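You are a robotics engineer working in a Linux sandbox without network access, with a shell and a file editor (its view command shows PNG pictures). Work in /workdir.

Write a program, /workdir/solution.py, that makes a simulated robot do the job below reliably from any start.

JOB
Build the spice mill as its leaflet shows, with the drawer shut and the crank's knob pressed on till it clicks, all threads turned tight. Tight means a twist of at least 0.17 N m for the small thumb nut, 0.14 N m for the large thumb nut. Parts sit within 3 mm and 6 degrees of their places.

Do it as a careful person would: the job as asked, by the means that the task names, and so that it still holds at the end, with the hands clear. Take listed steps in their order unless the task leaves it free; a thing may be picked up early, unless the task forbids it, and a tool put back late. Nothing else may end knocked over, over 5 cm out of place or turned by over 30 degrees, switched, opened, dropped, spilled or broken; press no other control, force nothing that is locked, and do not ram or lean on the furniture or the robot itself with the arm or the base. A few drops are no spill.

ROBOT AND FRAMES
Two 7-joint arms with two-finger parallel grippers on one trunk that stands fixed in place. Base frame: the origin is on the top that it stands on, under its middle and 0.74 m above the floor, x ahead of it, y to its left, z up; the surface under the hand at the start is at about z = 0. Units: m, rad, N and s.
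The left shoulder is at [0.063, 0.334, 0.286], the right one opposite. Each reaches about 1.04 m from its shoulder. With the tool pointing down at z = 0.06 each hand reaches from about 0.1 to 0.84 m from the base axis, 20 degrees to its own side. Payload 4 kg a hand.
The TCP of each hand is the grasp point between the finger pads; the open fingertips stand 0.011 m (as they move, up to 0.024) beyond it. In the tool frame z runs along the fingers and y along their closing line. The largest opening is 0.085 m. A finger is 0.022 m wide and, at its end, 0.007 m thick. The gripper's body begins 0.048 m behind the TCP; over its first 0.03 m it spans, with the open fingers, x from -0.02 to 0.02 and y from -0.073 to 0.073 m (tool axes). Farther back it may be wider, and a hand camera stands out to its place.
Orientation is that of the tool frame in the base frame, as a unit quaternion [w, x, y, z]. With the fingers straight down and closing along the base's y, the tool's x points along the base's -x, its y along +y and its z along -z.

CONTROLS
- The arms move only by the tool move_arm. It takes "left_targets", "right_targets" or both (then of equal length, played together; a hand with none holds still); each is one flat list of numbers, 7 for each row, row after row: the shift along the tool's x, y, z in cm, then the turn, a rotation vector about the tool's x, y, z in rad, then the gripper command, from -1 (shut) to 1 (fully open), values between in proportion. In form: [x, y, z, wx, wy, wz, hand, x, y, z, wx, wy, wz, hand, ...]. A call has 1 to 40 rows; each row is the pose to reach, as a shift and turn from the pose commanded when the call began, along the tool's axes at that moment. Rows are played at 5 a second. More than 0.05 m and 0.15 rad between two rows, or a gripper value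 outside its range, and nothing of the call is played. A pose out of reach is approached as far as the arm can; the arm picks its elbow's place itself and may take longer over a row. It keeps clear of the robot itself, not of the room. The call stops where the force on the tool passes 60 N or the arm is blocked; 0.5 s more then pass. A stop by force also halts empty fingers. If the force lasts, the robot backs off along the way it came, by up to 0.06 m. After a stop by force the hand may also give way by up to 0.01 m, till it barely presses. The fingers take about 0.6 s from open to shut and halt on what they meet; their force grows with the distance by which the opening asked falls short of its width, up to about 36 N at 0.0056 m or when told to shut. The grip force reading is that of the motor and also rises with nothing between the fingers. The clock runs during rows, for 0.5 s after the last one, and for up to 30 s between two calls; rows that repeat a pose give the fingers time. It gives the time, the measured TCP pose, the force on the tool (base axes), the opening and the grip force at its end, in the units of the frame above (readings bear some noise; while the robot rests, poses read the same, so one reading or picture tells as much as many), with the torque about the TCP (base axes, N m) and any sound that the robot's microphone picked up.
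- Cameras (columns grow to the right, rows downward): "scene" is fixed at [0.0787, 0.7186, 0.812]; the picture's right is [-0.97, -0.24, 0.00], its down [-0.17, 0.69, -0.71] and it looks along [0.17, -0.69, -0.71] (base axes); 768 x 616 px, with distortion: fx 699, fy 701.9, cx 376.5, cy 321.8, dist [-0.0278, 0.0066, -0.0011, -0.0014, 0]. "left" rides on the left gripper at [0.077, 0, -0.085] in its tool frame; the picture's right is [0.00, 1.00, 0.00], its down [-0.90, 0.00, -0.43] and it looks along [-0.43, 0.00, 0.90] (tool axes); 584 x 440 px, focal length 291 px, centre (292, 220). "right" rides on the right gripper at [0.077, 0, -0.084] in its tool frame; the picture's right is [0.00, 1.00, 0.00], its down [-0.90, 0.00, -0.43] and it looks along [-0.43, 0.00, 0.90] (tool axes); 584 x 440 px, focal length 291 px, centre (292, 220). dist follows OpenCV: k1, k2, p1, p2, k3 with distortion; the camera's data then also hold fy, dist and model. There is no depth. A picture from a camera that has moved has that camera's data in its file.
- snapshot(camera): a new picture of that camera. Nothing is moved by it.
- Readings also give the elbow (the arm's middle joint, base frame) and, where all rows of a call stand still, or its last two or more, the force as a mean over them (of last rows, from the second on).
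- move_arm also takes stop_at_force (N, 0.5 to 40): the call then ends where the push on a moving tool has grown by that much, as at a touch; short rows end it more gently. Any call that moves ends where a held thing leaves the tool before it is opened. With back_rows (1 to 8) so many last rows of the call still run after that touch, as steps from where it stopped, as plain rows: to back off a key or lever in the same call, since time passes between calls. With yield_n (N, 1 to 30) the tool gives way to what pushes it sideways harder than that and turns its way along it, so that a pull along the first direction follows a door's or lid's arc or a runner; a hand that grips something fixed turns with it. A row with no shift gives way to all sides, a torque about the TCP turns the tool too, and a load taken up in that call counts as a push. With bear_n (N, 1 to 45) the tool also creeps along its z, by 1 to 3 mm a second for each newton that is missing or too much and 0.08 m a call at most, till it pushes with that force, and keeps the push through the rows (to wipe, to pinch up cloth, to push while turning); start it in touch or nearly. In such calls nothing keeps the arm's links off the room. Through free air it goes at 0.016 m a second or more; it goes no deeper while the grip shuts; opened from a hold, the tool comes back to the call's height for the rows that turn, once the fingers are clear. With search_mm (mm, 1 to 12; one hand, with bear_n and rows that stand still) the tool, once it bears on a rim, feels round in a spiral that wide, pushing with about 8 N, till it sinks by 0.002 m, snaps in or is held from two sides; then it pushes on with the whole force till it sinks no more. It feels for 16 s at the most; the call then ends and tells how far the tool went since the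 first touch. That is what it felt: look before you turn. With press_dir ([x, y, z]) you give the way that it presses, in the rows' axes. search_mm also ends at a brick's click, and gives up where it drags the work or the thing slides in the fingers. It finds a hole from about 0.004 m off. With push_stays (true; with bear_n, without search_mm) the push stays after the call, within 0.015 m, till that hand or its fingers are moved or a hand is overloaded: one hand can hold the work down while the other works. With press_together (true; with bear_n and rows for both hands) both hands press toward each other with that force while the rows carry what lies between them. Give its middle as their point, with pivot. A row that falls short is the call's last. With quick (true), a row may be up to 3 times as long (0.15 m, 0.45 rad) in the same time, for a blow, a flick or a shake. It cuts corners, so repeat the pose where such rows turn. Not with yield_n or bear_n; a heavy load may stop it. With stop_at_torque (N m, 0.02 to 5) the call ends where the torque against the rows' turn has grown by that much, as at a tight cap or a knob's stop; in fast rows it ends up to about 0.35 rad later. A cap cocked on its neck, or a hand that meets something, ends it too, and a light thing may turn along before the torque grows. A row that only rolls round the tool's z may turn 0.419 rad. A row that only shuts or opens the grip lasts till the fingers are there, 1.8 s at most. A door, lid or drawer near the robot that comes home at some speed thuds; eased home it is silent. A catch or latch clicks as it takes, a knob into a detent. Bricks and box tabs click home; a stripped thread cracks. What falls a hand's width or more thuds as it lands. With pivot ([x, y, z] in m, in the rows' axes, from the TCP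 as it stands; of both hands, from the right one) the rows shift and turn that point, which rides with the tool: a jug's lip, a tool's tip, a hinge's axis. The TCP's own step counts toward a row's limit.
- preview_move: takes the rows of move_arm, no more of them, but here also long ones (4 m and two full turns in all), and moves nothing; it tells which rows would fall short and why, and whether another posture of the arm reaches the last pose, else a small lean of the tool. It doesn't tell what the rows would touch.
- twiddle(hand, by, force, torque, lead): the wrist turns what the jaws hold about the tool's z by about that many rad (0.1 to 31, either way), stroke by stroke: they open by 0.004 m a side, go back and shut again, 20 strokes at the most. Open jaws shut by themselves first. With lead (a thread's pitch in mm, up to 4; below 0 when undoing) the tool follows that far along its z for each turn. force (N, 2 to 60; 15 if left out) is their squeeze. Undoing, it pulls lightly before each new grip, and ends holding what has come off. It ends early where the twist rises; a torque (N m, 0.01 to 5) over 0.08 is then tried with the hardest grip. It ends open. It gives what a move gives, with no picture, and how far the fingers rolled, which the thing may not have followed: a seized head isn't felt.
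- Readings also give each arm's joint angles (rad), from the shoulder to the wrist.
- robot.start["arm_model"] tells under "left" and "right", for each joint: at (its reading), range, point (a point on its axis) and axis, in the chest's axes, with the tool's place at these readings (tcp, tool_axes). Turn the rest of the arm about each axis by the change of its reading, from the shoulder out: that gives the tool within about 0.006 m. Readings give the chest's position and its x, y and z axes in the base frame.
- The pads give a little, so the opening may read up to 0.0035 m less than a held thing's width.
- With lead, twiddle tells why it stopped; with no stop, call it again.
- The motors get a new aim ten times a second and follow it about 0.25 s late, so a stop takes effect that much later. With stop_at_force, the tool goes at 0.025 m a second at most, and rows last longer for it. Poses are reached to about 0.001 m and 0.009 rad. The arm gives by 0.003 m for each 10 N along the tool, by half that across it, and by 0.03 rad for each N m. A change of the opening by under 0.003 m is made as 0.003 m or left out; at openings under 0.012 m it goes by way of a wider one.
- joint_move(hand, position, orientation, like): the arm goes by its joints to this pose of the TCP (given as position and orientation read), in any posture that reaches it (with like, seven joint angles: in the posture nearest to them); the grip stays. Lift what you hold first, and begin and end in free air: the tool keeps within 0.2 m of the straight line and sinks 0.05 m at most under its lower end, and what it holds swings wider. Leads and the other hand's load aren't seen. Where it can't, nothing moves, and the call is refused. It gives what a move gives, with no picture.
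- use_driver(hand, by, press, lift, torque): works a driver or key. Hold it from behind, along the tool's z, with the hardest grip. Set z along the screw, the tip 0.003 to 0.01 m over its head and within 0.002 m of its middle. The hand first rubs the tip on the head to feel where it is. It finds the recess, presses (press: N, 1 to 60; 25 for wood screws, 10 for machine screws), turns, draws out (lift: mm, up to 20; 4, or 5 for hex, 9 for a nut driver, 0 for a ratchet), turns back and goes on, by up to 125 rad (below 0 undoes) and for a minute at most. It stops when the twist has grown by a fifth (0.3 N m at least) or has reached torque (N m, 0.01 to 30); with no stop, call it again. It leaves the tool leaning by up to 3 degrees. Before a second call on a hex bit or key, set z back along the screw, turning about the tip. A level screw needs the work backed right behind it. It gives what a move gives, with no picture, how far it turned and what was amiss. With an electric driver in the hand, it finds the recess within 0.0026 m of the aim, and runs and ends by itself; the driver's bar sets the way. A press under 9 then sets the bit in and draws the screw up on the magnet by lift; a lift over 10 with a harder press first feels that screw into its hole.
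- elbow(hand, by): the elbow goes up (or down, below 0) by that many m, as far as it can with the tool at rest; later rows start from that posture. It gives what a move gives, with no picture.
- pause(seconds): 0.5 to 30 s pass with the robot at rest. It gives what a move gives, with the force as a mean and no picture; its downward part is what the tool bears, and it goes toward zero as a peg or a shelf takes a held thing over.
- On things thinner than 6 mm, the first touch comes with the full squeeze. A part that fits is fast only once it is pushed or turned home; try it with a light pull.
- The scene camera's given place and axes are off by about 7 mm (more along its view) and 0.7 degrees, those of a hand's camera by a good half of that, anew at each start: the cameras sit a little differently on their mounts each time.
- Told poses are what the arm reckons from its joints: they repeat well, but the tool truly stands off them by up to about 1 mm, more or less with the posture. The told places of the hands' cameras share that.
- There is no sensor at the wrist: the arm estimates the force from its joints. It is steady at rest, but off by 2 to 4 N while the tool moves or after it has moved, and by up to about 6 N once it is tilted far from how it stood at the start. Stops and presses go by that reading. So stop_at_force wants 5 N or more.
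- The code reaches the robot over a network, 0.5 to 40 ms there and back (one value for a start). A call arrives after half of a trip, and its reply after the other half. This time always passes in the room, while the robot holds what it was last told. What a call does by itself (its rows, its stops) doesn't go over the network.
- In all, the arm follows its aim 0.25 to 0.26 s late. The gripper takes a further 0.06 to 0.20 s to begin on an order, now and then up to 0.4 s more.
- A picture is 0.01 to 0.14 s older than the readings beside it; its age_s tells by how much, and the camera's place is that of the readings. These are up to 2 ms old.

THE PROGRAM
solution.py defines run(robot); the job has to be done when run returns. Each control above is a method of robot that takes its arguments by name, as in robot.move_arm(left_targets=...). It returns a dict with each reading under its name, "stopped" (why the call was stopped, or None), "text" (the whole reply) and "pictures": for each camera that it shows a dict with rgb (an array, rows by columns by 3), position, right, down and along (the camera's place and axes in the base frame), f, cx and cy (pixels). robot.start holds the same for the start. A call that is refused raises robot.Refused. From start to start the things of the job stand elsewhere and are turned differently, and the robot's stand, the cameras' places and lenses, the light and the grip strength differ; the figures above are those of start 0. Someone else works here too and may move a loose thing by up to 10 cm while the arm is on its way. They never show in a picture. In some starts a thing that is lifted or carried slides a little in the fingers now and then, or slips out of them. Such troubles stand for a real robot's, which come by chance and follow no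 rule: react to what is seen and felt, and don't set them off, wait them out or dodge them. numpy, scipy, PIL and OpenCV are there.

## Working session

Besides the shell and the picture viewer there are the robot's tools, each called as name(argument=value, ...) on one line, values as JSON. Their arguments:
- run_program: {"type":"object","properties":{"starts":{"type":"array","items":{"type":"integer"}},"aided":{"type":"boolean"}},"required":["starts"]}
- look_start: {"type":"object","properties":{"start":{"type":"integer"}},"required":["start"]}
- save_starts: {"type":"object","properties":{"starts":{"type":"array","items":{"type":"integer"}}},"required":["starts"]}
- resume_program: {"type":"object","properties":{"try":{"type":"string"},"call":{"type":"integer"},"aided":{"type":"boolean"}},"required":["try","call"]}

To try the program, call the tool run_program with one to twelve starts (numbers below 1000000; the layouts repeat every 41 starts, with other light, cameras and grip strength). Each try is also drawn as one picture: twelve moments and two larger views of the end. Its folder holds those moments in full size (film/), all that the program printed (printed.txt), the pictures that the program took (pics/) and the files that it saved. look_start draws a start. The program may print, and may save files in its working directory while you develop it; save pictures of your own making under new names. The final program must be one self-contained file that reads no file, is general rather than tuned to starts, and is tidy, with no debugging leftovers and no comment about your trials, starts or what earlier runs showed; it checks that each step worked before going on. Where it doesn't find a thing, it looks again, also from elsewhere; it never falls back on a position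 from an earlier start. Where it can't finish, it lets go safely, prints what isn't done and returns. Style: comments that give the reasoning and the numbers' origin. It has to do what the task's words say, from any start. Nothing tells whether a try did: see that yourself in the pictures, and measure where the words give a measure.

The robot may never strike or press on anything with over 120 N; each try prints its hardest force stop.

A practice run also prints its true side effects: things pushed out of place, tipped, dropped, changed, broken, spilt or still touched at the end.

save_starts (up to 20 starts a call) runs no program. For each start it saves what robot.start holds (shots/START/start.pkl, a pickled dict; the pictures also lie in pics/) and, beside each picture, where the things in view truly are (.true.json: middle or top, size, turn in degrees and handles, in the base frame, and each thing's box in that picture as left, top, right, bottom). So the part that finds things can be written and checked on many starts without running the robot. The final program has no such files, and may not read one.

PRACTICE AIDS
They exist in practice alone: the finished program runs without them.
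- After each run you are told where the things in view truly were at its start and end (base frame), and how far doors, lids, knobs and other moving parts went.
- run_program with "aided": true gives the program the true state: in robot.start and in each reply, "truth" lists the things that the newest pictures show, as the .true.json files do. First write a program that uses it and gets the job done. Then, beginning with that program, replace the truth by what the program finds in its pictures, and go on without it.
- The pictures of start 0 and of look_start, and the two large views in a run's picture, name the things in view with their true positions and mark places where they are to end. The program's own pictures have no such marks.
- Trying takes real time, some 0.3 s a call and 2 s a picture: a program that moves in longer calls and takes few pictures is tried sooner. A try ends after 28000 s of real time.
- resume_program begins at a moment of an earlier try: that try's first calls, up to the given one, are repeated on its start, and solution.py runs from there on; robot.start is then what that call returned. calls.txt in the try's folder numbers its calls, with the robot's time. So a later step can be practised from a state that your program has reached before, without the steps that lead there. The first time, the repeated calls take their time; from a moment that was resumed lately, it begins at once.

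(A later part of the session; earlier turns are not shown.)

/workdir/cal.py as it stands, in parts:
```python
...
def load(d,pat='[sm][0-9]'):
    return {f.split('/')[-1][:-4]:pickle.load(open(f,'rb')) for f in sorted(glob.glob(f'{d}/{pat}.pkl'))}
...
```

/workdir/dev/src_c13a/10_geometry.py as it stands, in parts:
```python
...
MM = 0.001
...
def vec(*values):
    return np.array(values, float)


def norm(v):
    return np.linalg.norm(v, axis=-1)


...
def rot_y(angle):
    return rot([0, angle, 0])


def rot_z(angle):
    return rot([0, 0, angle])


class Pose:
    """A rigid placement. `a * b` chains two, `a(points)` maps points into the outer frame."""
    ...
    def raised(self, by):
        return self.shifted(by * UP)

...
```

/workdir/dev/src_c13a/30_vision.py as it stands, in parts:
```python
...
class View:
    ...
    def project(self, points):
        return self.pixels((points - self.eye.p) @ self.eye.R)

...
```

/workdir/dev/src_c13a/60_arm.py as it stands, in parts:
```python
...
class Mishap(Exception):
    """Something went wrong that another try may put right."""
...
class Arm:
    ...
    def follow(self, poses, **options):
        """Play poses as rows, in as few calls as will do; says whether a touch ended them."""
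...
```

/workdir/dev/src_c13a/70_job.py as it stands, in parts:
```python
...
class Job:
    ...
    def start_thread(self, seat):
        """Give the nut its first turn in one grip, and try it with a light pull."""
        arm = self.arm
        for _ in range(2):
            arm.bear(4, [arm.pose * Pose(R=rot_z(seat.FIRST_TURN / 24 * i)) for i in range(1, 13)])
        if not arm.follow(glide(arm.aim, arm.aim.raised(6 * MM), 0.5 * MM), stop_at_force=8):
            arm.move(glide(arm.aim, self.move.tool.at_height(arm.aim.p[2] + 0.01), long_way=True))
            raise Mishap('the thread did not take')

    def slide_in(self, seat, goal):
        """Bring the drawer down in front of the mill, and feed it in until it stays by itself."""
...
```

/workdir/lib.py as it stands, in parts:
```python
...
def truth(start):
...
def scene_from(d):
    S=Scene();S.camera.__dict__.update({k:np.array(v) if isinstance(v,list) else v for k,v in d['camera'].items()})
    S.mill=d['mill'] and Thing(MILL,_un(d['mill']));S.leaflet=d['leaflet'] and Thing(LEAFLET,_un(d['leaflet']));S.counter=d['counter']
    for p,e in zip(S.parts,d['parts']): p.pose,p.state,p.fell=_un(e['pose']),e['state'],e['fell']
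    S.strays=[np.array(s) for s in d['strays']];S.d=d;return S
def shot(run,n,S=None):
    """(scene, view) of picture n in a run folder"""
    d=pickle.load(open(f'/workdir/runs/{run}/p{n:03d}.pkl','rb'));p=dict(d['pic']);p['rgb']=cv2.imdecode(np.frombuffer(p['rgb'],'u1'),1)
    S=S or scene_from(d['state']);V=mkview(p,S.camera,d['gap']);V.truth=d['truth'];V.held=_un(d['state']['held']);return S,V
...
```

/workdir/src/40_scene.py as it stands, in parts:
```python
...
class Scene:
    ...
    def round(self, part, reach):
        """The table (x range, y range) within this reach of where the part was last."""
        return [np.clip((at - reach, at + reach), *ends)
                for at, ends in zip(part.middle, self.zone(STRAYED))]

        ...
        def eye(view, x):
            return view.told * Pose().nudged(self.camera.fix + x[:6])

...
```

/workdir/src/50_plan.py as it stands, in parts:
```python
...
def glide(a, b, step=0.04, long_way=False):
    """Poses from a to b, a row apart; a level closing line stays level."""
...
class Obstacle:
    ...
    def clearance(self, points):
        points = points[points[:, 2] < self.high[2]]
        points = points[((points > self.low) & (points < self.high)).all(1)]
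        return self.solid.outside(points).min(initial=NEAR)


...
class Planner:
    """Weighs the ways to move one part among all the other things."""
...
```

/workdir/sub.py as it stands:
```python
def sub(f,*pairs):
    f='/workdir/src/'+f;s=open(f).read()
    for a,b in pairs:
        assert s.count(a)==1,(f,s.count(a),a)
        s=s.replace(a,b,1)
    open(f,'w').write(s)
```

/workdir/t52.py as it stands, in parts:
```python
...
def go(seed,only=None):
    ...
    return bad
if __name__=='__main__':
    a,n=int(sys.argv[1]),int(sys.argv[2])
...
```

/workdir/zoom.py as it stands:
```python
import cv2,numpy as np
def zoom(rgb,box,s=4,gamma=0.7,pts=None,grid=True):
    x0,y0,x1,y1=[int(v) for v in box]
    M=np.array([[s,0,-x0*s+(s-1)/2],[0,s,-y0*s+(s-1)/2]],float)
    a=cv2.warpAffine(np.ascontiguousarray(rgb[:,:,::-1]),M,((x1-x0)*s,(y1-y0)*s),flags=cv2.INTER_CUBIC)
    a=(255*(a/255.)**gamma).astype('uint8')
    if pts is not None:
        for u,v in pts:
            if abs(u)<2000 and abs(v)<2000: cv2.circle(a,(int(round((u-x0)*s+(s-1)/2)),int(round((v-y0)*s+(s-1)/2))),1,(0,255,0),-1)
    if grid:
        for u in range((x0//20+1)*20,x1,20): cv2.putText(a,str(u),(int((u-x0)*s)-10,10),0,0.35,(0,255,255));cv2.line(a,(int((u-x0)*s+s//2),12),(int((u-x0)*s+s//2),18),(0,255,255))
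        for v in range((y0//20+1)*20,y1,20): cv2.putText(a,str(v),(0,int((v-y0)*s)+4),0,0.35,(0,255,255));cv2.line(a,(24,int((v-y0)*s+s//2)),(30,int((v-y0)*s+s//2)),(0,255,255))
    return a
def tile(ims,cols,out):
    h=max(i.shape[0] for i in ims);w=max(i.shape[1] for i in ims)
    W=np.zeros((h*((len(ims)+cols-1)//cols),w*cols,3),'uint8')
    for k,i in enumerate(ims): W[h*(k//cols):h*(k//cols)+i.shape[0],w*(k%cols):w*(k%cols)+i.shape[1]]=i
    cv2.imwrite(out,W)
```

```bash
cd /workdir && export OMP_NUM_THREADS=1 OPENBLAS_NUM_THREADS=1 && cat > t68.py <<'E'
# closed-loop dry planner with a toppled upper burr that leans on something: t68.py seed n
exec(open('t52.py').read().split("if __name__")[0])
_case=case
def case(seed,only=None):
    f,S,seat,p=_case(seed,'upper');rng=np.random.default_rng(seed+7);P=Planner(S,p);k=p.kind
    home=scene_from(pickle.load(open(f,'rb'))).parts[S.parts.index(p)].middle
    obs=[o for o in P.obstacles if o.owner!='stray']
    for attempt in range(400):
        at=(home+rng.normal(0,.03+attempt*.001,3))*(1,1,0);yaw=rng.uniform(0,7)
        for tilt in np.arange(0,1.7,.02):
            pose=Pose(at,rot_z(yaw)@rot_y(tilt))*Pose((-.0225,0,0));pts=pose(k.filling)
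            hit=[o for o in obs if o.clearance(pts)<0.0003]
            if hit: break
        if hit and tilt>.7:
            p.pose=pose;o=hit[0].owner;a='room' if o is None else 'mill' if o is S.mill else 'leaflet' if o is S.leaflet else o.kind.name
            return f[:-9]+f' {a} {tilt:.2f}'+f[-9:],S,seat,p
if __name__=='__main__':
    a,n=int(sys.argv[1]),int(sys.argv[2])
    print(sum(go(s,'upper') for s in range(a,a+n)),'bad of',n)
E
(timeout 560 python t68.py 0 20 > a.txt & timeout 560 python t68.py 20 20 > b.txt; wait); cat a.txt b.txt | cut -c1-150
```

```text
0 029_start10 burr ring 1.28 upper burr [ 0.41 -0.66] up 0: >1 seat 0.1 2s
1 030_start27 room 1.04 upper burr [ 0.26 -0.64] up 1: >-0 >1 seat 0.0 2s
2 029_start11 leaflet 0.82 upper burr [ 0.54 -0.1 ] up 1: >1 seat 0.1 1s
3 029_start19 knob 1.52 upper burr [ 0.3  -0.22] up 0: >-0 >1 seat 0.1 3s
4 030_start32 small thumb nut 1.56 upper burr [ 0.29 -0.67] up 0: >-0 >1 seat 0.0 3s
5 029_start18 mill 1.64 upper burr [ 0.47 -0.21] up -0: >-0 >1 seat 0.1 3s
6 030_start21 crank 1.68 upper burr [ 0.31 -0.25] up -0: >-0 >1 seat 0.1 4s
7 029_start11 leaflet 0.94 upper burr [ 0.53 -0.13] up 1: >1 seat 0.1 1s
8 029_start15 hopper 1.06 upper burr [0.38 0.02] up 0: hopper>1 >1 seat 0.0 3s
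9 029_start18 mill 1.00 upper burr [ 0.47 -0.17] up 1: >-0 hopper>1 >1 seat 0.1 4s
10 029_start13 mill 1.00 upper burr [ 0.26 -0.14] up 1: >1 seat 0.1 0s
11 029_start13 mill 1.02 upper burr [ 0.26 -0.17] up 1: >-0 >1 seat 0.1 1s
12 029_start9 leaflet 1.36 upper burr [ 0.55 -0.1 ] up 0: >-0 >1 seat 0.0 2s
13 029_start18 mill 1.00 upper burr [ 0.47 -0.19] up 1: >1 seat 0.1 1s
14 030_start26 hopper 1.64 upper burr [0.37 0.  ] up -0: >-0 >1 seat 0.1 3s
15 029_start15 mill 1.12 upper burr [ 0.41 -0.09] up 0: !!there is no way to take the upper burr 2s
16 030_start30 leaflet 1.52 upper burr [ 0.55 -0.18] up 0: >-0 >1 seat 0.1 2s
17 030_start24 crank 1.54 upper burr [ 0.52 -0.34] up 0: >-0 >1 seat 0.1 2s
18 030_start23 leaflet 1.40 upper burr [ 0.56 -0.23] up 0: >-0 >1 seat 0.1 2s
19 029_start8 leaflet 1.24 upper burr [ 0.58 -0.18] up 0: >-0 >1 seat 0.0 4s
1 bad of 20
20 029_start15 hopper 1.18 upper burr [0.37 0.01] up 0: >-0 >1 seat 0.1 4s
21 030_start25 leaflet 1.22 upper burr [ 0.56 -0.16] up 0: pillar>1 >-0 >1 seat 0.1 8s
22 029_start13 mill 1.10 upper burr [ 0.25 -0.16] up 0: >1 seat 0.1 0s
23 030_start20 crank 1.54 upper burr [ 0.18 -0.24] up 0: >1 seat 0.0 0s
24 030_start23 leaflet 1.52 upper burr [ 0.57 -0.17] up 0: >-0 >1 seat 0.0 4s
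25 029_start14 room 0.88 upper burr [ 0.25 -0.39] up 1: >-0 >1 seat 0.1 2s
26 030_start32 crank 1.54 upper burr [ 0.2  -0.71] up 0: >1 seat 0.1 1s
27 029_start10 room 0.72 upper burr [ 0.41 -0.75] up 1: >1 seat 0.0 1s
28 030_start32 small thumb nut 1.56 upper burr [ 0.29 -0.66] up 0: >1 seat 0.0 1s
29 030_start31 crank 1.66 upper burr [ 0.37 -0.29] up -0: >-0 >1 seat 0.1 2s
30 029_start10 room 0.80 upper burr [ 0.44 -0.75] up 1: >-0 >1 seat 0.1 2s
31 030_start20 large thumb nut 1.58 upper burr [ 0.24 -0.33] up -0: >1 seat 0.1 1s
32 029_start10 room 1.18 upper burr [ 0.38 -0.74] up 0: >-0 >1 seat 0.1 2s
33 029_start8 leaflet 1.60 upper burr [ 0.54 -0.22] up -0: >-0 >1 seat 0.0 2s
34 030_start32 small thumb nut 1.62 upper burr [ 0.31 -0.64] up -0: !!there is no way to take the upper burr 6s
35 029_start12 leaflet 1.12 upper burr [ 0.52 -0.07] up 0: >1 seat 0.0 1s
36 029_start9 leaflet 1.16 upper burr [ 0.57 -0.14] up 0: >1 seat 0.1 1s
37 030_start26 hopper 1.58 upper burr [ 0.37 -0.04] up -0: >1 seat 0.1 1s
38 029_start12 leaflet 1.36 upper burr [ 0.51 -0.09] up 0: >-0 >1 seat 0.1 2s
39 030_start32 crank 1.40 upper burr [ 0.24 -0.76] up 0: >1 seat 0.1 1s
1 bad of 20
```

```bash
cd /workdir && ./LL 034_start65 '10 place' '12 place' 230 | cut -c1-260 | grep -v "joint_move\|PIC" | head -90; grep -B4 -A3 "MISHAP Short" runs/034_start70/log.txt | cut -c1-260
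```

```text
==== 10 place small thumb nut call 220 t 540
  221 t541.6  [395.3,-29.2,289.3] yaw 0.038 lean 0.006 n6 err [0.4,-1.1,-0.7] 0.007 F[1.0,2.7,-2.4] g34.4  
MOVE small thumb nut seat cost 0.19 hold 23.4 from [141.0,176.2,27.7] yaw -0.524 lean 0.000 to [394.3,-184.6,146.2] yaw -0.506 lean 0.000
  223 t548.6  [140.3,176.1,87.4] yaw -0.524 lean -0.001 n11 err [-0.7,-0.1,-0.3] 0.002 F[2.3,1.7,-1.5] g34.4  
refit small thumb nut q 0.78 moved [-0.8,0.6,0.0] 0.168 
  225 t549.6  [140.9,177.1,87.7] yaw -0.524 lean -0.001 n2 err [0.6,0.3,0.0] 0.002 F[2.4,-0.3,-2.9] g34.4  
  226 t553.1 S10 [141.1,177.4,27.4] yaw -0.524 lean -0.001 n15 err [0.8,0.6,-0.3] 0.002 F[1.2,-0.2,-2.5] g34.4  
  227 t554.2  [141.4,177.5,27.5] yaw -0.524 lean -0.000 n1 err [1.1,0.7,-0.2] 0.006 F[0.9,2.9,-1.9] g23.2  
  228 t555.1  [141.4,177.2,47.7] yaw -0.524 lean -0.000 n2 err [1.1,0.4,0.0] 0.006 F[0.5,1.3,-2.7] g23.2  
  229 t559.8  [394.2,-184.6,290.4] yaw -0.503 lean 0.000 n21 err [-0.1,0.0,0.4] 0.003 F[0.9,1.5,-2.0] g23.2  
  230 t561.3  [394.8,-184.6,168.5] yaw -0.512 lean -0.001 n5 err [0.0,0.5,-0.6] 0.006 F[-0.1,2.6,-2.8] g23.2  
take_aim shift [0,0,0] slid [-0.6,0.2,0.3] turn [-0.008,0.002,0.001] 
  232 t564.8 S7 [394.6,-185.1,152.0] yaw -0.512 lean 0.001 n14 err [-0.3,-0.1,0.6] 0.006 F[-2.3,-0.4,2.1] g22.8  
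  233 t568.9 {'bear_n': 4,'press_dir': [-0.0,-0.0,1.0]} [394.6,-185.1,151.5] yaw -2.907 lean -0.002 n12 err [0.0,0.0,-0.5] 0.006 F[-1.0,0.2,2.8] g22.8   || right joints allow a turn about the tool's z of: [4.189,-4.538]
  234 t573.1 {'bear_n': 4,'press_dir': [0.0,0.0,1.0]} [394.8,-184.9,151.1] yaw 0.974 lean -0.002 n12 err [0.2,0.2,-0.4] 0.003 F[-1.4,0.4,4.3] g22.8   || right joints allow a turn about the tool's z of: [1.745,-6.283]
  235 t575.8 S8 [394.7,-184.9,151.2] yaw 0.969 lean -0.001 n12 err [-0.1,-0.0,-5.9] 0.005 F[0.2,2.2,-2.1] g22.8  TOUCH 11 
let_go [0.1,-78.9,123.8] yaw 1.477 up [-0.007,0.001,1.0]
  236 t576.7  [395.0,-184.6,151.2] yaw 0.969 lean -0.001 n1 err [0.2,0.3,-0.0] 0.005 F[0.2,3.2,-1.9] g35.6  
  237 t577.6  [394.9,-185.0,170.9] yaw 0.969 lean -0.001 n2 err [0.1,-0.1,-0.3] 0.005 F[3.0,2.2,-1.5] g35.6  
  238 t578.5  [395.0,-185.4,201.4] yaw 0.978 lean -0.005 n2 err [0.2,-0.5,0.2] 0.007 F[0.9,1.2,-1.9] g35.6  
along_seat small thumb nut q 0.67 off [-0.2,-0.4,4.9] yaw -0.000 
==== 10 tighten small thumb nut call 239 t 578
  240 t580.3  [394.7,-184.9,290.3] yaw 0.977 lean 0.001 n6 err [-0.3,0.5,0.3] 0.003 F[0.5,2.9,-1.2] g35.6  
  242 t586.7  [395.3,-185.0,190.5] yaw 1.307 lean -0.002 n7 err [1.0,-0.4,0.4] 0.007 F[1.3,2.3,-3.6] g35.6  
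  243 t589.4 S10 [395.3,-185.0,150.8] yaw 1.307 lean -0.004 n11 err [1.0,-0.4,0.7] 0.009 F[-0.6,2.7,-3.3] g35.6  
  244 t651.6 twiddle {'hand': 'right','by': 25,'force': 15,'torque': 0.17,'lead': 1.0} [395.2,-184.6,149.3] yaw -0.438 lean 0.003 F[1.5,0.9,-1.3] g34.8   || fingers rolled: 14.312 strokes: 6
  245 t722.4 twiddle {'hand': 'right','by': 25,'force': 15,'torque': 0.17,'lead': 1.0} [394.2,-184.7,146.7] yaw -0.438 lean 0.006 F[0.5,1.0,-2.2] g34.8   || fingers rolled: 15.708 strokes: 6
  246 t746.8 twiddle {'hand': 'right','by': 25,'force': 15,'torque': 0.17,'lead': 1.0} [395.0,-184.9,146.6] yaw 1.191 lean -0.003 F[1.5,1.7,-2.8] g34.8  the twist at the wrist rose to the torque asked for || fingers rolled: 2.496 
  247 t757.9 twiddle {'hand': 'right','by': 0.6,'force': 15,'torque': 0.27,'lead': 1.0} [395.0,-184.8,146.4] yaw 1.177 lean -0.002 F[1.0,0.4,-1.6] g34.8  the twist at the wrist rose to the torque asked for || fingers rolled: 0.017
  248 t769.3 twiddle {'hand': 'right','by': 0.5,'force': 15,'torque': 0.17,'lead': 1.0} [395.1,-184.5,146.1] yaw 1.134 lean -0.006 F[0.5,2.6,-1.4] g34.8  the twist at the wrist rose to the torque asked for || fingers rolled: 0.0 s
  249 t770.2  [394.6,-184.6,166.6] yaw 1.136 lean -0.006 n2 err [-0.5,-0.1,0.5] 0.002 F[0.9,1.1,-2.6] g34.8  
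  250 t772.7  [395.0,-184.8,189.6] yaw 2.288 lean 0.002 n10 err [0.4,-0.2,-0.5] 0.005 F[1.3,3.7,-2.1] g34.8  
along_seat small thumb nut q 0.64 off [0.4,-0.4,-0.4] yaw 0.000 
==== 11 place small thumb nut call 251 t 773
  252 t774.5  [395.3,-184.9,290.2] yaw 2.286 lean -0.005 n6 err [0.3,-0.1,0.2] 0.006 F[2.0,2.4,-1.6] g34.8  
MOVE small thumb nut seat cost 0.48 hold 23.4 from [518.8,-161.4,27.7] yaw -1.047 lean 0.000 to [394.3,-28.6,146.2] yaw -0.009 lean 0.000
  254 t786.2  [519.2,-160.2,86.6] yaw -1.043 lean 0.005 n10 err [0.4,1.2,-1.1] 0.007 F[1.2,0.8,-0.5] g34.8  
refit small thumb nut q 0.79 moved [0.3,-0.0,0.0] 0.133 
  256 t787.2  [518.1,-161.0,88.0] yaw -1.052 lean -0.003 n2 err [-1.0,0.5,0.3] 0.005 F[3.4,2.4,-2.4] g34.8  
  257 t790.7 S10 [518.1,-161.0,28.2] yaw -1.052 lean -0.003 n15 err [-1.0,0.5,0.5] 0.005 F[0.1,3.8,2.0] g34.8  
  258 t791.8  [518.0,-161.0,28.1] yaw -1.052 lean -0.003 n1 err [-1.1,0.5,0.4] 0.005 F[0.0,3.5,1.8] g23.2  
  259 t792.7  [517.6,-160.8,48.1] yaw -1.052 lean -0.003 n2 err [-1.5,0.7,0.4] 0.005 F[3.4,2.2,-1.8] g23.2  
  260 t796.8  [393.5,-30.0,289.8] yaw -0.006 lean 0.000 n18 err [-0.8,-1.4,-0.2] 0.007 F[1.0,0.8,-1.7] g23.2  
  261 t798.1  [394.4,-29.2,169.7] yaw -0.008 lean -0.004 n4 err [1.0,-0.6,0.0] 0.006 F[0.9,1.5,-1.8] g23.2  
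take_aim shift [0,0,0] slid [1.1,-0.1,-0.3] turn [-0.002,0.001,0.004] 
  263 t801.5 S7 [393.2,-29.0,152.6] yaw -0.006 lean -0.000 n14 err [-0.1,-0.5,0.6] 0.009 F[-3.0,2.3,-1.3] g23.2  
  264 t805.6 {'bear_n': 4,'press_dir': [0.0,0.0,1.0]} [395.2,-28.2,152.0] yaw -2.414 lean 0.006 n12 err [2.0,0.8,-0.6] 0.012 F[0.9,4.0,1.2] g22.8   || right joints allow a turn about the tool's z of: [4.014,-4.014]
  265 t810.1 {'bear_n': 4,'press_dir': [-0.01,-0.0,1.0]} [394.4,-30.3,151.4] yaw 1.472 lean 0.003 n12 err [-0.8,-2.1,-0.6] 0.008 F[-0.2,-1.4,6.9] g22.8   || right joints allow a turn about the tool's z of: [1.745,-6.283]
  266 t813.0 S8 [394.3,-30.2,151.5] yaw 1.472 lean 0.005 n12 err [-0.1,0.1,-5.9] 0.004 F[3.6,-0.8,-7.6] g22.8  
  267 t817.4  [395.1,-28.8,155.8] yaw -2.345 lean 0.003 n19 err [0.7,0.6,-6.7] 0.003 F[5.8,4.3,-22.2] g22.8  
  268 t821.7  [394.4,-27.5,170.6] yaw -0.008 lean -0.002 n19 err [0.1,1.1,3.2] 0.006 F[1.9,1.2,-3.4] g22.4  
MISHAP Mishap: the thread did not take
  269 t825.4  [519.7,-161.3,247.2] yaw -1.045 lean 0.002 n16 err [0.9,0.1,-0.5] 0.003 F[-0.1,2.7,-2.9] g22.4  
  270 t827.1  [516.7,-161.2,57.8] yaw -1.054 lean -0.001 n6 err [-1.6,-0.7,-0.2] 0.004 F[2.1,1.4,-2.3] g22.4  
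  271 t829.4 S8 [517.4,-161.2,34.9] yaw -1.054 lean -0.001 n9 err [-0.9,-0.7,6.9] 0.004 F[1.7,1.7,-2.2] g22.4  TOUCH 9 (
  272 t831.5 {'bear_n': 5,'press_dir': [0.0,0.0,1.0]} [517.5,-161.2,34.9] yaw -1.054 lean -0.001 n8 err [0.1,0.0,0.0] 0.000 F[-0.7,1.2,6.0] g22.4   || right joints allow a turn about the tool's z of: [5.76,-2.269]
let_go [123.6,-55.6,6.9] yaw 0.006 up [0.003,0.002,1.0]
  273 t832.8  [517.4,-161.3,34.8] yaw -1.054 lean -0.001 n1 err [-0.1,-0.1,-0.1] 0.000 F[1.3,1.0,-3.2] g35.6  
  274 t833.7  [517.1,-161.1,51.6] yaw -1.054 lean -0.001 n2 err [-0.4,0.1,-3.3] 0.000 F[2.6,1.1,-2.6] g35.6  
  275 t834.7  [517.3,-161.2,84.9] yaw -1.054 lean -0.001 n2 err [-0.2,0.0,0.0] 0.000 F[0.8,2.3,-2.0] g35.6  
refit small thumb nut q 0.77 moved [-1.7,0.7,0.0] 0.158 
  277 t837.0  [450.2,-161.0,290.1] yaw -1.054 lean -0.001 n9 err [0.2,0.2,0.1] 0.002 F[1.6,3.2,-3.0] g35.6  
MOVE small thumb nut seat cost 0.52 hold 23.4 from [517.1,-160.8,27.7] yaw 1.047 lean 0.000 to [394.3,-28.6,146.2] yaw -0.112 lean 0.000
  279 t852.5  [517.1,-160.8,87.9] yaw 1.043 lean 0.002 n9 err [-0.0,-0.0,0.2] 0.006 F[0.9,0.8,-0.9] g35.6  
refit small thumb nut q 0.87 moved [0.2,-1.2,0.0] 0.093 
  281 t853.5  [517.2,-162.1,87.8] yaw 1.052 lean -0.005 n2 err [-0.2,-0.1,0.1] 0.008 F[2.0,3.3,-2.2] g35.6  
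  282 t857.0 S10 [517.2,-162.2,27.6] yaw 1.052 lean -0.005 n15 err [-0.2,-0.2,-0.1] 0.008 F[2.9,3.7,-1.9] g35.6  
  283 t858.1  [517.2,-162.2,27.5] yaw 1.052 lean -0.005 n1 err [-0.2,-0.2,-0.2] 0.008 F[0.4,1.7,-1.9] g22.8  
  284 t859.0  [517.2,-161.6,47.9] yaw 1.052 lean -0.005 n2 err [-0.2,0.4,0.2] 0.008 F[2.4,2.5,-2.6] g22.8  
  285 t864.7  [422.8,-96.6,288.7] yaw -2.804 lean 0.001 n26 err [-0.8,1.4,-1.3] 0.007 F[0.6,1.9,-1.8] g22.4  
  286 t869.0  [396.4,-34.0,288.9] yaw -0.374 lean -0.006 n19 err [-0.7,1.2,-1.1] 0.009 F[1.7,2.4,-4.3] g22.4  
  287 t870.4  [394.3,-27.4,288.4] yaw -0.116 lean -0.000 n4 err [-0.0,1.2,-1.6] 0.009 F[0.3,1.6,-1.1] g22.4  
  288 t871.7  [393.9,-28.4,169.7] yaw -0.104 lean -0.007 n4 err [-0.2,0.3,0.6] 0.008 F[1.1,0.2,-3.3] g22.4  
take_aim shift [0,0,0] slid [0.2,-0.1,-6.7] turn [-0.004,0.005,-0.003] 
  290 t874.7 S7 [394.1,-29.1,158.2] yaw -0.106 lean -0.006 n12 err [0.0,-0.5,-0.2] 0.003 F[3.1,1.1,-4.7] g22.4  
  291 t878.8 {'bear_n': 4,'press_dir': [0.01,-0.01,1.0]} [394.6,-28.8,157.7] yaw -2.509 lean 0.013 n12 err [0.5,0.3,-0.5] 0.008 F[1.3,-1.7,2.5] g22.4   || right joints allow a turn about the tool's z of: [4.014,-4.189]
  292 t882.9 {'bear_n': 4,'press_dir': [-0.01,-0.0,1.0]} [394.2,-29.5,157.2] yaw 1.381 lean -0.007 n12 err [-0.4,-0.7,-0.5] 0.007 F[0.6,-2.3,4.1] g22.4   || right joints allow a turn about the tool's z of: [1.571,-6.283]
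  293 t885.8 S8 [394.2,-29.4,157.2] yaw 1.381 lean -0.005 n12 err [0.0,0.1,-6.0] 0.002 F[3.3,0.5,-7.5] g22.4  
  294 t889.7  [394.0,-27.3,170.6] yaw -2.708 lean -0.003 n19 err [-0.3,1.7,2.3] 0.266 F[1.0,2.9,-2.8] g0.0  stopped in row 18 (right hand): the held thing left the tool; the commanded pose is now the measured one
MISHAP Slip: stopped in row 18 (right hand): the held thing left the tool; the commanded pose is now the measured one
  295 t890.8  [394.1,-27.5,170.7] yaw -2.710 lean -0.003 n1 err [0.1,-0.2,0.1] 0.002 F[1.2,2.7,-2.8] g36.0  
  296 t892.5  [393.7,-27.3,289.7] yaw -2.710 lean 0.004 n6 err [-0.4,0.2,-0.3] 0.004 F[0.6,1.4,-0.8] g36.0  
HUNT small thumb nut [393.6,-27.0,136.3] yaw 2.374 up [0.003,-0.011,1.0]
  297 t893.7  [393.7,-27.2,289.8] yaw -2.710 lean 0.006 n1 err [-0.4,0.3,-0.2] 0.006 F[0.6,1.3,-0.7] g85.2  
  300 t895.9  [466.2,6.4,299.7] yaw -2.710 lean 0.000 n1 err [0.3,-0.2,0.3] 0.002 F[-1.1,2.0,-3.6] g85.2  
search small thumb nut floor 0.000 q 0.19 [318.7,-67.8,0.0] yaw -0.003 up [0.0,0.0,1.0] 
search small thumb nut floor 0.066 q 0.26 [366.3,-42.9,77.7] yaw -2.971 up [-0.985,-0.17,0.0] 
search small thumb nut floor 0.111 q 0.00 None 
along_seat small thumb nut q 0.81 off [-0.2,0.1,4.6] yaw 0.000 
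==== 11 tighten small thumb nut call 302 t 900
sight_crank 0.022 
MOVE knob ASIDE cost 3.68 hold 37.2 from [80.0, -437.4, 25.6] yaw 2.967 lean -0.800 to [339.4, 119.2, 25.6] yaw -1.221 lean -0.800
  404 t1514.4 joint_move {'hand': 'right', 'like': [-0.38, -0.14, 0.0, 2.05, -0.0, 1.24, 0.21]} [280.0, -418.7, 289.9] yaw 2.969 lean -0.000 F[1.0, -0.1, -0.9] g85.0 q[-0.4, -0.1, 0.0, 2.0, 0.0, 1.2, 0.2]  
  405 t1518.1 move_arm  [80.0, -436.9, 204.5] yaw 2.965 lean -0.800 n19 err [0.0, 0.5, 118.9] 0.004 F[-2.2, 0.3, -0.9] g43.7 q[-0.5, 0.3, 0.1, 2.3, 0.3, 1.3, 0.2]  
MISHAP Short: the hand fell short
  406 t1522.0 move_arm  [279.9, -418.4, 290.2] yaw 2.967 lean -0.002 n17 err [-0.1, -0.1, 0.2] 0.005 F[-0.1, 0.0, -0.5] g43.7 q[-0.3, -0.1, 0.0, 2.0, 0.0, 1.2, 0.2]  
MOVE knob ASIDE cost 6.68 hold 37.2 from [80.0, -437.4, 25.6] yaw 2.967 lean -0.800 to [339.4, 119.2, 25.6] yaw -1.221 lean -0.800
  407 t1525.9 joint_move {'hand': 'right', 'like': [-0.38, -0.14, 0.0, 2.05, -0.0, 1.24, 0.21]} [280.0, -418.3, 290.1] yaw 2.967 lean -0.004 F[-0.1, 0.0, -0.5] g43.7 q[-0.3, -0.1, 0.0, 2.0, 0.0, 1.2, 0.2]  
```

```bash
cd /workdir && grep -A28 "MISHAP Short" runs/034_start70/log.txt | cut -c1-220; ./LL 034_start64 '0 place' '0 shut' 230 | cut -c1-200 | grep -v "joint_move\|PIC" | grep -B8 -A2 "drawer has met"
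```

```text
MISHAP Short: the hand fell short
  406 t1522.0 move_arm  [279.9, -418.4, 290.2] yaw 2.967 lean -0.002 n17 err [-0.1, -0.1, 0.2] 0.005 F[-0.1, 0.0, -0.5] g43.7 q[-0.3, -0.1, 0.0, 2.0, 0.0, 1.2, 0.2]  
MOVE knob ASIDE cost 6.68 hold 37.2 from [80.0, -437.4, 25.6] yaw 2.967 lean -0.800 to [339.4, 119.2, 25.6] yaw -1.221 lean -0.800
  407 t1525.9 joint_move {'hand': 'right', 'like': [-0.38, -0.14, 0.0, 2.05, -0.0, 1.24, 0.21]} [280.0, -418.3, 290.1] yaw 2.967 lean -0.004 F[-0.1, 0.0, -0.5] g43.7 q[-0.3, -0.1, 0.0, 2.0, 0.0, 1.2, 0.2]  
  408 t1530.3 move_arm  [80.6, -436.8, 84.2] yaw 2.966 lean -0.794 n19 err [0.6, 0.6, -1.4] 0.008 F[-1.3, 2.3, -1.6] g43.7 q[-0.5, 0.7, 0.1, 2.4, 0.3, 0.8, 0.1]  
  409 PIC
refit knob q 0.68 moved [-0.6, -1.3, 0.0] 0.025 
  410 t1531.3 move_arm  [79.3, -438.4, 86.5] yaw 2.949 lean -0.798 n2 err [0.3, 0.4, 0.9] 0.008 F[-1.4, 1.8, -0.9] g43.7 q[-0.5, 0.7, 0.1, 2.4, 0.3, 0.8, 0.1]  
  411 t1534.9 move_arm {'stop_at_force': 10} [79.1, -438.7, 26.4] yaw 2.949 lean -0.798 n15 err [0.1, 0.1, 0.8] 0.008 F[1.2, 1.2, -2.1] g43.7 q[-0.5, 0.9, 0.1, 2.4, 0.3, 0.6, 0.1]  
  412 t1536.3 move_arm  [79.5, -438.8, 26.5] yaw 2.943 lean -0.803 n1 err [0.5, 0.0, 0.9] 0.003 F[0.9, 1.1, -1.1] g36.7 q[-0.5, 0.9, 0.1, 2.4, 0.3, 0.6, 0.1]  
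  413 t1537.2 move_arm  [79.2, -438.2, 46.2] yaw 2.943 lean -0.803 n2 err [0.2, 0.6, 0.6] 0.003 F[0.1, 0.2, -1.8] g36.7 q[-0.5, 0.8, 0.1, 2.4, 0.3, 0.7, 0.1]  
  414 t1544.5 move_arm  [338.7, 118.6, 144.7] yaw -1.223 lean -0.802 n34 err [-0.7, -0.6, -0.9] 0.003 F[0.7, 0.0, -0.5] g36.7 q[1.2, 1.2, -0.3, 0.7, 0.7, 2.0, 0.6]  
  415 t1545.9 move_arm  [340.0, 119.9, 57.1] yaw -1.223 lean -0.802 n4 err [0.8, 0.3, 0.6] 0.003 F[0.0, -0.1, 0.0] g36.7 q[1.2, 1.3, -0.3, 0.7, 0.7, 1.9, 0.5]  
  416 t1548.2 move_arm {'stop_at_force': 8} [339.4, 120.2, 27.0] yaw -1.222 lean -0.803 n9 err [0.2, 0.6, 0.5] 0.002 F[0.8, 0.4, 0.5] g36.7 q[1.2, 1.4, -0.3, 0.7, 0.7, 1.8, 0.5]  
let_go [-15.7, 266.6, 13.3] yaw -0.364 up [0.934, -0.356, 0.0]
  417 t1549.1 move_arm  [339.3, 120.1, 26.9] yaw -1.217 lean -0.803 n1 err [0.1, 0.5, 0.4] 0.004 F[0.9, -0.2, -0.1] g43.3 q[1.2, 1.4, -0.3, 0.7, 0.7, 1.8, 0.5]  
  418 t1550.0 move_arm  [339.6, 120.8, 47.4] yaw -1.218 lean -0.800 n2 err [0.4, 1.2, 0.9] 0.005 F[0.5, 1.2, -1.7] g43.3 q[1.2, 1.3, -0.3, 0.7, 0.7, 1.9, 0.5]  
  419 t1551.0 move_arm  [339.6, 118.9, 76.8] yaw -1.223 lean -0.803 n2 err [0.4, -0.7, 0.3] 0.004 F[0.5, 0.6, -1.4] g43.3 q[1.2, 1.3, -0.3, 0.7, 0.7, 1.9, 0.5]  
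  420 PIC
refit knob q 0.81 moved [-0.1, -1.7, 0.0] 0.034 
  421 t1554.8 move_arm  [339.1, -15.4, 290.0] yaw -1.225 lean -0.002 n16 err [-0.5, 0.4, -0.0] 0.003 F[-0.2, 0.9, -2.1] g43.3 q[0.4, 0.3, -0.6, 1.6, 0.2, 1.3, 0.9]  
MOVE knob seat cost 1.11 hold 25.6 from [356.7, 96.4, 26.4] yaw -0.397 lean 0.800 to [343.1, -228.1, 203.8] yaw -1.286 lean -0.771
  422 t1558.3 joint_move {'hand': 'right', 'like': [0.96, 0.52, 0.0, 1.21, -0.0, 1.41, 1.78]} [356.6, 97.0, 289.4] yaw -0.392 lean 0.004 F[0.7, 0.8, -1.2] g43.3 q[1.0, 0.5, -0.0, 1.2, -0.0, 1.4, 1.8]  
  423 t1561.8 move_arm  [357.5, 95.4, 86.3] yaw -0.398 lean 0.796 n15 err [0.8, -1.0, -0.1] 0.004 F[-0.4, 1.3, -1.0] g37.1 q[0.5, 1.0, -0.2, 1.2, -0.5, 1.4, 2.3]  
  424 PIC
refit knob q 0.82 moved [-0.8, -1.0, 0.0] 0.017 
  425 t1562.9 move_arm  [356.1, 95.9, 87.0] yaw -0.390 lean 0.796 n2 err [-0.0, 0.0, 0.6] 0.011 F[0.0, 0.8, -0.6] g37.1 q[0.5, 1.0, -0.2, 1.2, -0.5, 1.4, 2.3]  
  426 t1566.4 move_arm {'stop_at_force': 10} [356.5, 96.4, 27.2] yaw -0.380 lean 0.797 n15 err [0.4, 0.5, 0.8] 0.003 F[-0.6, 1.4, -0.7] g37.1 q[0.5, 1.2, -0.2, 1.2, -0.5, 1.3, 2.4]  
  427 t1567.5 move_arm  [356.5, 96.5, 27.2] yaw -0.380 lean 0.797 n1 err [0.4, 0.6, 0.8] 0.003 F[-0.5, 1.5, -0.4] g26.1 q[0.5, 1.2, -0.2, 1.2, -0.5, 1.3, 2.4]  
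  64 t180.4  [132.0,-38.8,56.9] yaw -0.454 lean 0.456 n1 err [0.2,0.8,0.0] 0.007 F[1.7,-0.2,0.1] g6.1  
  65 t181.4  [131.3,-39.9,76.8] yaw -0.454 lean 0.454 n2 err [-0.5,-0.3,-0.1] 0.004 F[1.6,0.2,-1.4] g6.1  
  66 t187.5  [280.1,-70.1,306.7] yaw -2.901 lean 0.453 n28 err [0.1,1.3,-0.2] 0.003 F[-0.3,2.9,0.8] g6.1  
  67 t191.5  [264.9,-95.0,306.8] yaw 1.457 lean 0.449 n17 err [-0.5,1.1,-0.1] 0.008 F[-0.1,1.0,-2.9] g6.1  
  68 t193.2  [266.1,-97.2,113.7] yaw 1.446 lean 0.453 n6 err [0.6,-1.0,0.3] 0.006 F[-1.9,1.7,-0.4] g6.1  
take_aim shift [0,0,0] slid [-0.0,0.4,-0.2] turn [0.006,-0.002,-0.002] 
  70 t196.1 S10 [266.2,-96.2,73.8] yaw 1.448 lean 0.454 n11 err [0.7,-0.0,0.2] 0.006 F[0.6,0.1,-0.3] g6.1  
  71 t197.6 S7 [275.7,-97.0,73.8] yaw 1.449 lean 0.454 n7 err [-7.8,-0.8,0.2] 0.005 F[-1.0,0.5,-1.1] g6.1  TOUCH 5 (
MISHAP Mishap: the drawer has met something
  72 t203.5  [280.7,-64.0,307.1] yaw -2.395 lean 0.447 n26 err [0.7,0.8,0.2] 0.009 F[1.1,0.9,0.7] g6.1  
  73 t208.0  [132.4,-39.1,277.8] yaw -0.455 lean 0.453 n20 err [-0.3,1.0,0.9] 0.004 F[1.0,0.1,-0.1] g6.1  
```

```bash
cd /workdir && export OMP_NUM_THREADS=1 OPENBLAS_NUM_THREADS=1 && cat > e.py <<'E'
from sub import sub
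sub('70_job.py',
('''        if not arm.follow(glide(arm.aim, arm.aim.raised(6 * MM), 0.5 * MM), stop_at_force=8):
''','''        before = arm.pose
        resisted = arm.follow(glide(before, before.raised(6 * MM), 0.5 * MM), stop_at_force=8)
        if not resisted and arm.pose.p[2] > before.p[2] + 2 * MM:
'''),
('''            raise Mishap('the thread did not take')
''','''            raise Mishap('the thread did not take')
        arm.aim = arm.pose      # stop pulling
'''))
E
python e.py; python lint.py; cat > t69.py <<'E'
import glob,pickle,sys
for d in sorted(sum([glob.glob(f'runs/{r}_start*') for r in sys.argv[1:]],[])):
    seen={}
    for f in sorted(glob.glob(d+'/p[0-9]*.pkl')):
        t=pickle.load(open(f,'rb'))['truth'] or [];t=t if isinstance(t,list) else t['things']
        for x in t:
            if x.get('tilt',0)>3 and x['name'] not in('crank knob','spice mill leaflet'): seen.setdefault((x['name'],round(x['tilt']/10)*10),[]).append(f[-7:-4])
    if seen: print(d[5:],{k:(v[0],v[-1]) for k,v in seen.items()})
E
python t69.py 029 030 031 032 033 034 | cut -c1-220
```

```text
unused []
unused local way {'scene'}
unused local allows {'tool'}
unused local spiral {'distance'}
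unused local spiral {'distance'}
long [1378] lines 2366 triple blank 0
029_start10 {('red fibre washer', 0): ('243', '243'), ('crank', 0): ('361', '428'), ('steel collar', 0): ('394', '428')}
029_start11 {('crank', 0): ('338', '388'), ('steel collar', 0): ('354', '388')}
029_start12 {('crank', 0): ('328', '388'), ('steel collar', 0): ('354', '388')}
029_start13 {('crank', 0): ('331', '381'), ('steel collar', 0): ('347', '381')}
029_start14 {('crank', 0): ('323', '358'), ('steel collar', 0): ('339', '358')}
029_start15 {('crank', 0): ('331', '381'), ('steel collar', 0): ('347', '381')}
029_start18 {('crank', 0): ('321', '358'), ('steel collar', 0): ('337', '358')}
029_start19 {('crank', 0): ('380', '430'), ('steel collar', 0): ('396', '430')}
029_start8 {('crank', 0): ('338', '485'), ('steel collar', 60): ('351', '378'), ('steel collar', 90): ('386', '485')}
029_start9 {('crank', 0): ('328', '363'), ('steel collar', 0): ('344', '363')}
030_start20 {('crank', 0): ('318', '368'), ('steel collar', 0): ('334', '368')}
030_start21 {('crank', 0): ('334', '384'), ('steel collar', 0): ('350', '384')}
030_start23 {('crank', 0): ('338', '373'), ('steel collar', 0): ('354', '373')}
030_start24 {('crank', 0): ('314', '349'), ('steel collar', 0): ('330', '349')}
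030_start25 {('small thumb nut', 90): ('297', '340'), ('small thumb nut', 180): ('363', '508'), ('crank', 0): ('428', '473'), ('steel collar', 0): ('452', '473')}
030_start26 {('crank', 0): ('422', '475'), ('steel collar', 0): ('438', '475'), ('large thumb nut', 180): ('452', '519')}
030_start27 {('crank', 0): ('380', '417'), ('steel collar', 0): ('396', '417')}
030_start28 {('crank', 0): ('352', '389'), ('steel collar', 0): ('368', '389')}
030_start29 {('crank', 0): ('328', '378'), ('steel collar', 0): ('344', '378')}
030_start30 {('pillar', 90): ('152', '194'), ('crank', 0): ('420', '470'), ('steel collar', 0): ('451', '470')}
030_start31 {('small thumb nut', 90): ('248', '387')}
030_start32 {('crank', 0): ('305', '340'), ('steel collar', 0): ('321', '340')}
031_start16 {('mill drawer', 10): ('067', '095'), ('pillar', 90): ('192', '218'), ('green burr ring', 90): ('246', '256'), ('green burr ring', 180): ('279', '629'), ('crank', 0): ('456', '556'), ('steel collar', 0): ('48
031_start22 {('pillar', 90): ('132', '158'), ('green burr ring', 90): ('186', '196'), ('small thumb nut', 90): ('298', '311'), ('crank', 0): ('435', '542'), ('steel collar', 90): ('457', '470'), ('steel collar', 0): ('48
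031_start27 {('lower burr', 90): ('070', '083'), ('copper bush', 90): ('146', '156'), ('copper bush', 180): ('178', '818'), ('upper burr', 100): ('201', '211'), ('pillar', 90): ('259', '298'), ('pillar', 180): ('298', '8
031_start31 {('copper bush', 90): ('085', '095'), ('pillar', 90): ('176', '245'), ('green burr ring', 180): ('293', '554'), ('small thumb nut', 90): ('366', '483')}
031_start33 {('lower burr', 90): ('067', '077'), ('copper bush', 180): ('120', '544'), ('pillar', 90): ('204', '214'), ('small thumb nut', 90): ('345', '376'), ('crank', 0): ('452', '544'), ('steel collar', 90): ('467', 
031_start34 {('lower burr', 90): ('069', '079'), ('upper burr', 100): ('141', '151'), ('green burr ring', 90): ('228', '238'), ('red fibre washer', 90): ('284', '311'), ('crank', 0): ('427', '508'), ('steel collar', 90):
031_start35 {('lower burr', 90): ('081', '091'), ('copper bush', 90): ('134', '161'), ('upper burr', 100): ('208', '239'), ('green burr ring', 90): ('362', '372'), ('green burr ring', 180): ('379', '379')}
031_start36 {('lower burr', 90): ('067', '093'), ('upper burr', 100): ('154', '234'), ('pillar', 90): ('277', '348'), ('red fibre washer', 90): ('413', '588')}
031_start37 {('copper bush', 90): ('119', '144'), ('pillar', 90): ('207', '238'), ('green burr ring', 90): ('281', '291'), ('red fibre washer', 90): ('355', '365'), ('small thumb nut', 180): ('430', '665'), ('crank', 0):
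031_start38 {('upper burr', 100): ('140', '152'), ('pillar', 90): ('197', '284'), ('small thumb nut', 90): ('432', '436'), ('small thumb nut', 180): ('447', '713'), ('crank', 0): ('567', '618'), ('steel collar', 0): ('59
031_start5 {('lower burr', 90): ('082', '092'), ('pillar', 90): ('176', '259'), ('green burr ring', 90): ('287', '297'), ('red fibre washer', 90): ('359', '369')}
031_start7 {('lower burr', 90): ('080', '090'), ('copper bush', 90): ('134', '144'), ('red fibre washer', 90): ('439', '449'), ('small thumb nut', 90): ('528', '599'), ('crank', 0): ('676', '786'), ('steel collar', 90): 
032_start42 {('crank', 0): ('336', '371'), ('steel collar', 0): ('352', '371')}
032_start43 {('crank', 0): ('326', '362'), ('steel collar', 0): ('342', '362')}
032_start44 {('crank', 0): ('323', '360'), ('steel collar', 0): ('339', '360')}
032_start45 {('crank', 0): ('322', '357'), ('steel collar', 0): ('338', '357')}
032_start46 {('crank', 0): ('368', '418'), ('steel collar', 0): ('384', '418')}
032_start47 {('crank', 0): ('322', '357'), ('steel collar', 0): ('338', '357')}
032_start48 {('crank', 0): ('319', '372'), ('steel collar', 0): ('335', '372')}
032_start49 {('upper burr', 100): ('100', '170')}
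032_start50 {('crank', 0): ('337', '372'), ('steel collar', 0): ('353', '372')}
032_start51 {('small thumb nut', 180): ('268', '448'), ('crank', 0): ('339', '391'), ('steel collar', 0): ('357', '391')}
032_start52 {('crank', 0): ('316', '368'), ('steel collar', 0): ('332', '368')}
033_start49 {('crank', 0): ('336', '373'), ('steel collar', 0): ('354', '373')}
033_start53 {('green burr ring', 90): ('038', '186'), ('crank', 0): ('363', '413'), ('steel collar', 0): ('379', '413')}
033_start54 {('crank', 0): ('342', '394'), ('steel collar', 0): ('360', '394')}
033_start55 {('mill drawer', 0): ('035', '035'), ('mill drawer', 10): ('070', '112')}
033_start56 {('crank', 0): ('338', '390'), ('steel collar', 0): ('356', '390')}
033_start57 {('mill drawer', 0): ('050', '050'), ('mill drawer', 10): ('059', '101')}
033_start58 {('upper burr', 100): ('127', '169')}
033_start59 {('small thumb nut', 180): ('273', '455'), ('crank', 0): ('345', '384'), ('steel collar', 0): ('356', '384')}
033_start60 {('crank', 0): ('316', '366'), ('steel collar', 0): ('332', '366')}
033_start61 {('mill drawer', 0): ('051', '051'), ('crank', 0): ('352', '404'), ('steel collar', 0): ('368', '404')}
033_start62 {('mill drawer', 10): ('109', '113'), ('crank', 0): ('432', '484'), ('steel collar', 0): ('450', '484')}
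033_start63 {('crank', 0): ('337', '372'), ('steel collar', 0): ('353', '372')}
034_start55 {('crank', 0): ('347', '386'), ('steel collar', 0): ('365', '386')}
034_start57 {('lower burr', 10): ('083', '108'), ('upper burr', 100): ('149', '201'), ('crank', 0): ('445', '495'), ('steel collar', 0): ('461', '495')}
034_start58 {('crank', 0): ('355', '392'), ('steel collar', 0): ('371', '392')}
034_start64 {('crank', 0): ('423', '458'), ('steel collar', 0): ('439', '458')}
034_start65 {('crank', 0): ('351', '412'), ('steel collar', 0): ('367', '412')}
034_start66 {('mill drawer', 0): ('035', '035'), ('upper burr', 60): ('122', '164')}
034_start67 {('pillar', 90): ('140', '225'), ('pillar', 180): ('233', '559'), ('crank', 0): ('436', '472'), ('steel collar', 0): ('452', '472')}
034_start68 {('crank', 0): ('361', '396'), ('steel collar', 0): ('377', '396')}
034_start69 {('crank', 0): ('337', '374'), ('steel collar', 0): ('353', '374')}
034_start70 {('crank', 0): ('334', '384'), ('steel collar', 0): ('350', '384')}
034_start71 {('crank', 0): ('337', '372'), ('steel collar', 0): ('353', '372')}
034_start72 {('crank', 0): ('324', '376'), ('steel collar', 0): ('340', '376')}
```

```bash
cd /workdir && export OMP_NUM_THREADS=1 OPENBLAS_NUM_THREADS=1 && cat > e.py <<'E'
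import glob,pickle,sys
for d in ('033_start59','032_start51','030_start26','030_start25','031_start37','031_start38'):
    last=None;print(d)
    for f in sorted(glob.glob(f'runs/{d}/p[0-9]*.pkl')):
        t=pickle.load(open(f,'rb'))['truth'] or [];t=t if isinstance(t,list) else t['things']
        s=[(x['centre'],x.get('tilt')) for x in t if 'nut' in x['name'] and x.get('tilt',0)>50]
        if s and s!=last: print('  ',f[-7:-4],s);last=s
E
python e.py; grep -E "MISHAP|HUNT|^MOVE small|search small|refit small|along_seat small" runs/033_start59/log.txt | cut -c1-170
```

```text
033_start59
   273 [([0.255, 0.056, 0.007], 180)]
   286 [([0.398, -0.028, 0.148], 180)]
   308 [([0.395, -0.029, 0.125], 180)]
032_start51
   268 [([0.454, -0.179, 0.007], 180)]
   281 [([0.397, -0.33, 0.148], 180)]
   291 [([0.395, -0.329, 0.131], 180)]
   303 [([0.395, -0.329, 0.125], 180)]
030_start26
   452 [([0.501, -0.316, 0.007], 180)]
   465 [([0.398, -0.309, 0.222], 179)]
   475 [([0.395, -0.307, 0.205], 180)]
   487 [([0.395, -0.307, 0.199], 180)]
030_start25
   297 [([0.214, 0.054, 0.012], 90)]
   309 [([0.283, 0.04, 0.012], 90)]
   363 [([0.397, -0.03, 0.149], 180)]
   373 [([0.395, -0.029, 0.131], 180)]
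   385 [([0.395, -0.029, 0.125], 180)]
031_start37
   430 [([0.295, 0.067, 0.007], 180)]
   480 [([0.348, 0.022, 0.149], 180)]
   490 [([0.345, 0.021, 0.131], 180)]
   502 [([0.345, 0.021, 0.125], 180)]
031_start38
   432 [([0.415, -0.168, 0.012], 90)]
   447 [([0.415, -0.167, 0.007], 180)]
   464 [([0.396, -0.587, 0.149], 180)]
   474 [([0.395, -0.585, 0.131], 180)]
   486 [([0.395, -0.585, 0.125], 180)]
search small thumb nut floor 0.000 q 0.79 [291.5, 33.6, 0.0] yaw -0.013 up [0.0, 0.0, 1.0] 
search small thumb nut floor 0.000 q 0.78 [326.1, 252.3, 0.0] yaw -0.034 up [0.0, 0.0, 1.0] 
MOVE small thumb nut seat cost 0.19 hold 23.4 from [291.5, 33.6, 27.7] yaw -0.524 lean 0.000 to [396.0, -184.4, 146.2] yaw -0.511 lean 0.000
refit small thumb nut q 0.81 moved [-1.3, 0.1, 0.0] 0.002 
along_seat small thumb nut q 0.70 off [-0.5, -0.6, 4.0] yaw 0.000 
along_seat small thumb nut q 0.68 off [-0.3, -0.3, -0.5] yaw -0.000 
MOVE small thumb nut seat cost 0.19 hold 23.4 from [326.1, 252.3, 27.7] yaw -0.524 lean 0.000 to [396.1, -28.4, 146.2] yaw -0.490 lean 0.000
refit small thumb nut q 0.80 moved [-1.2, 0.3, 0.0] 0.011 
MISHAP Slip: stopped in row 10 (right hand): the held thing left the tool; the commanded pose is now the measured one
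HUNT small thumb nut [343.1, 115.2, 263.2] yaw -0.024 up [-0.003, -0.005, 1.0]
search small thumb nut floor 0.000 q 0.66 [255.5, 58.5, 0.0] yaw 0.006 up [0.0, 0.0, 1.0] 
search small thumb nut floor 0.066 q 0.00 None 
search small thumb nut floor 0.111 q 0.00 None 
MOVE small thumb nut seat cost 0.38 hold 23.4 from [255.5, 58.5, 27.7] yaw -0.000 lean 0.000 to [396.1, -28.4, 146.2] yaw -0.006 lean 0.000
refit small thumb nut q 0.80 moved [-1.9, -2.1, 0.0] 0.107 
along_seat small thumb nut q 0.72 off [-0.7, -0.0, -0.5] yaw -0.000 
along_seat small thumb nut q 0.75 off [0.0, -0.4, -3.6] yaw 0.000 
```

```bash
cd /workdir && export OMP_NUM_THREADS=1 OPENBLAS_NUM_THREADS=1; cat > e.py <<'E'
exec(open('lib.py').read())
ims=[]
for run,lo,hi in (('033_start59',262,283),('030_start26',440,467)):
  for f in sorted(glob.glob(f'runs/{run}/p[0-9]*.pkl')):
    n=int(f[-7:-4])
    if not lo<=n<=hi: continue
    S,V=shot(run,n);T=V.truth if isinstance(V.truth,list) else V.truth['things']
    c=[t for t in T if ('small' if '59' in run else 'large') in t['name'] and (t['centre'][2]<.1 or t.get('tilt',0)>50)]
    print(run,n,[(t['centre'],t.get('tilt')) for t in c])
    if c:
        c=V.project(vec(*c[0]['centre'])[None])[0];r=int(291*.03/norm(V.eye.p-[t for t in T if ('small' if '59' in run else 'large') in t['name'] and (t['centre'][2]<.1 or t.get('tilt',0)>50)][0]['centre']))
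        ims.append(zoom(V.rgb,(c[0]-r,c[1]-r,c[0]+r,c[1]+r),max(1,140//r),.7,np.zeros((0,2)),grid=False))
tile(ims,5,'v/a.png')
E
python e.py
```

```text
033_start59 264 [([0.325, 0.252, 0.007], 0)]
033_start59 273 [([0.255, 0.056, 0.007], 180)]
033_start59 276 [([0.255, 0.056, 0.007], 180)]
033_start59 279 [([0.255, 0.056, 0.007], 180)]
030_start26 442 [([0.494, -0.282, 0.007], 0)]
030_start26 452 [([0.501, -0.316, 0.007], 180)]
030_start26 455 [([0.501, -0.316, 0.007], 180)]
030_start26 458 [([0.501, -0.316, 0.007], 180)]
030_start26 465 [([0.398, -0.309, 0.222], 179)]
```

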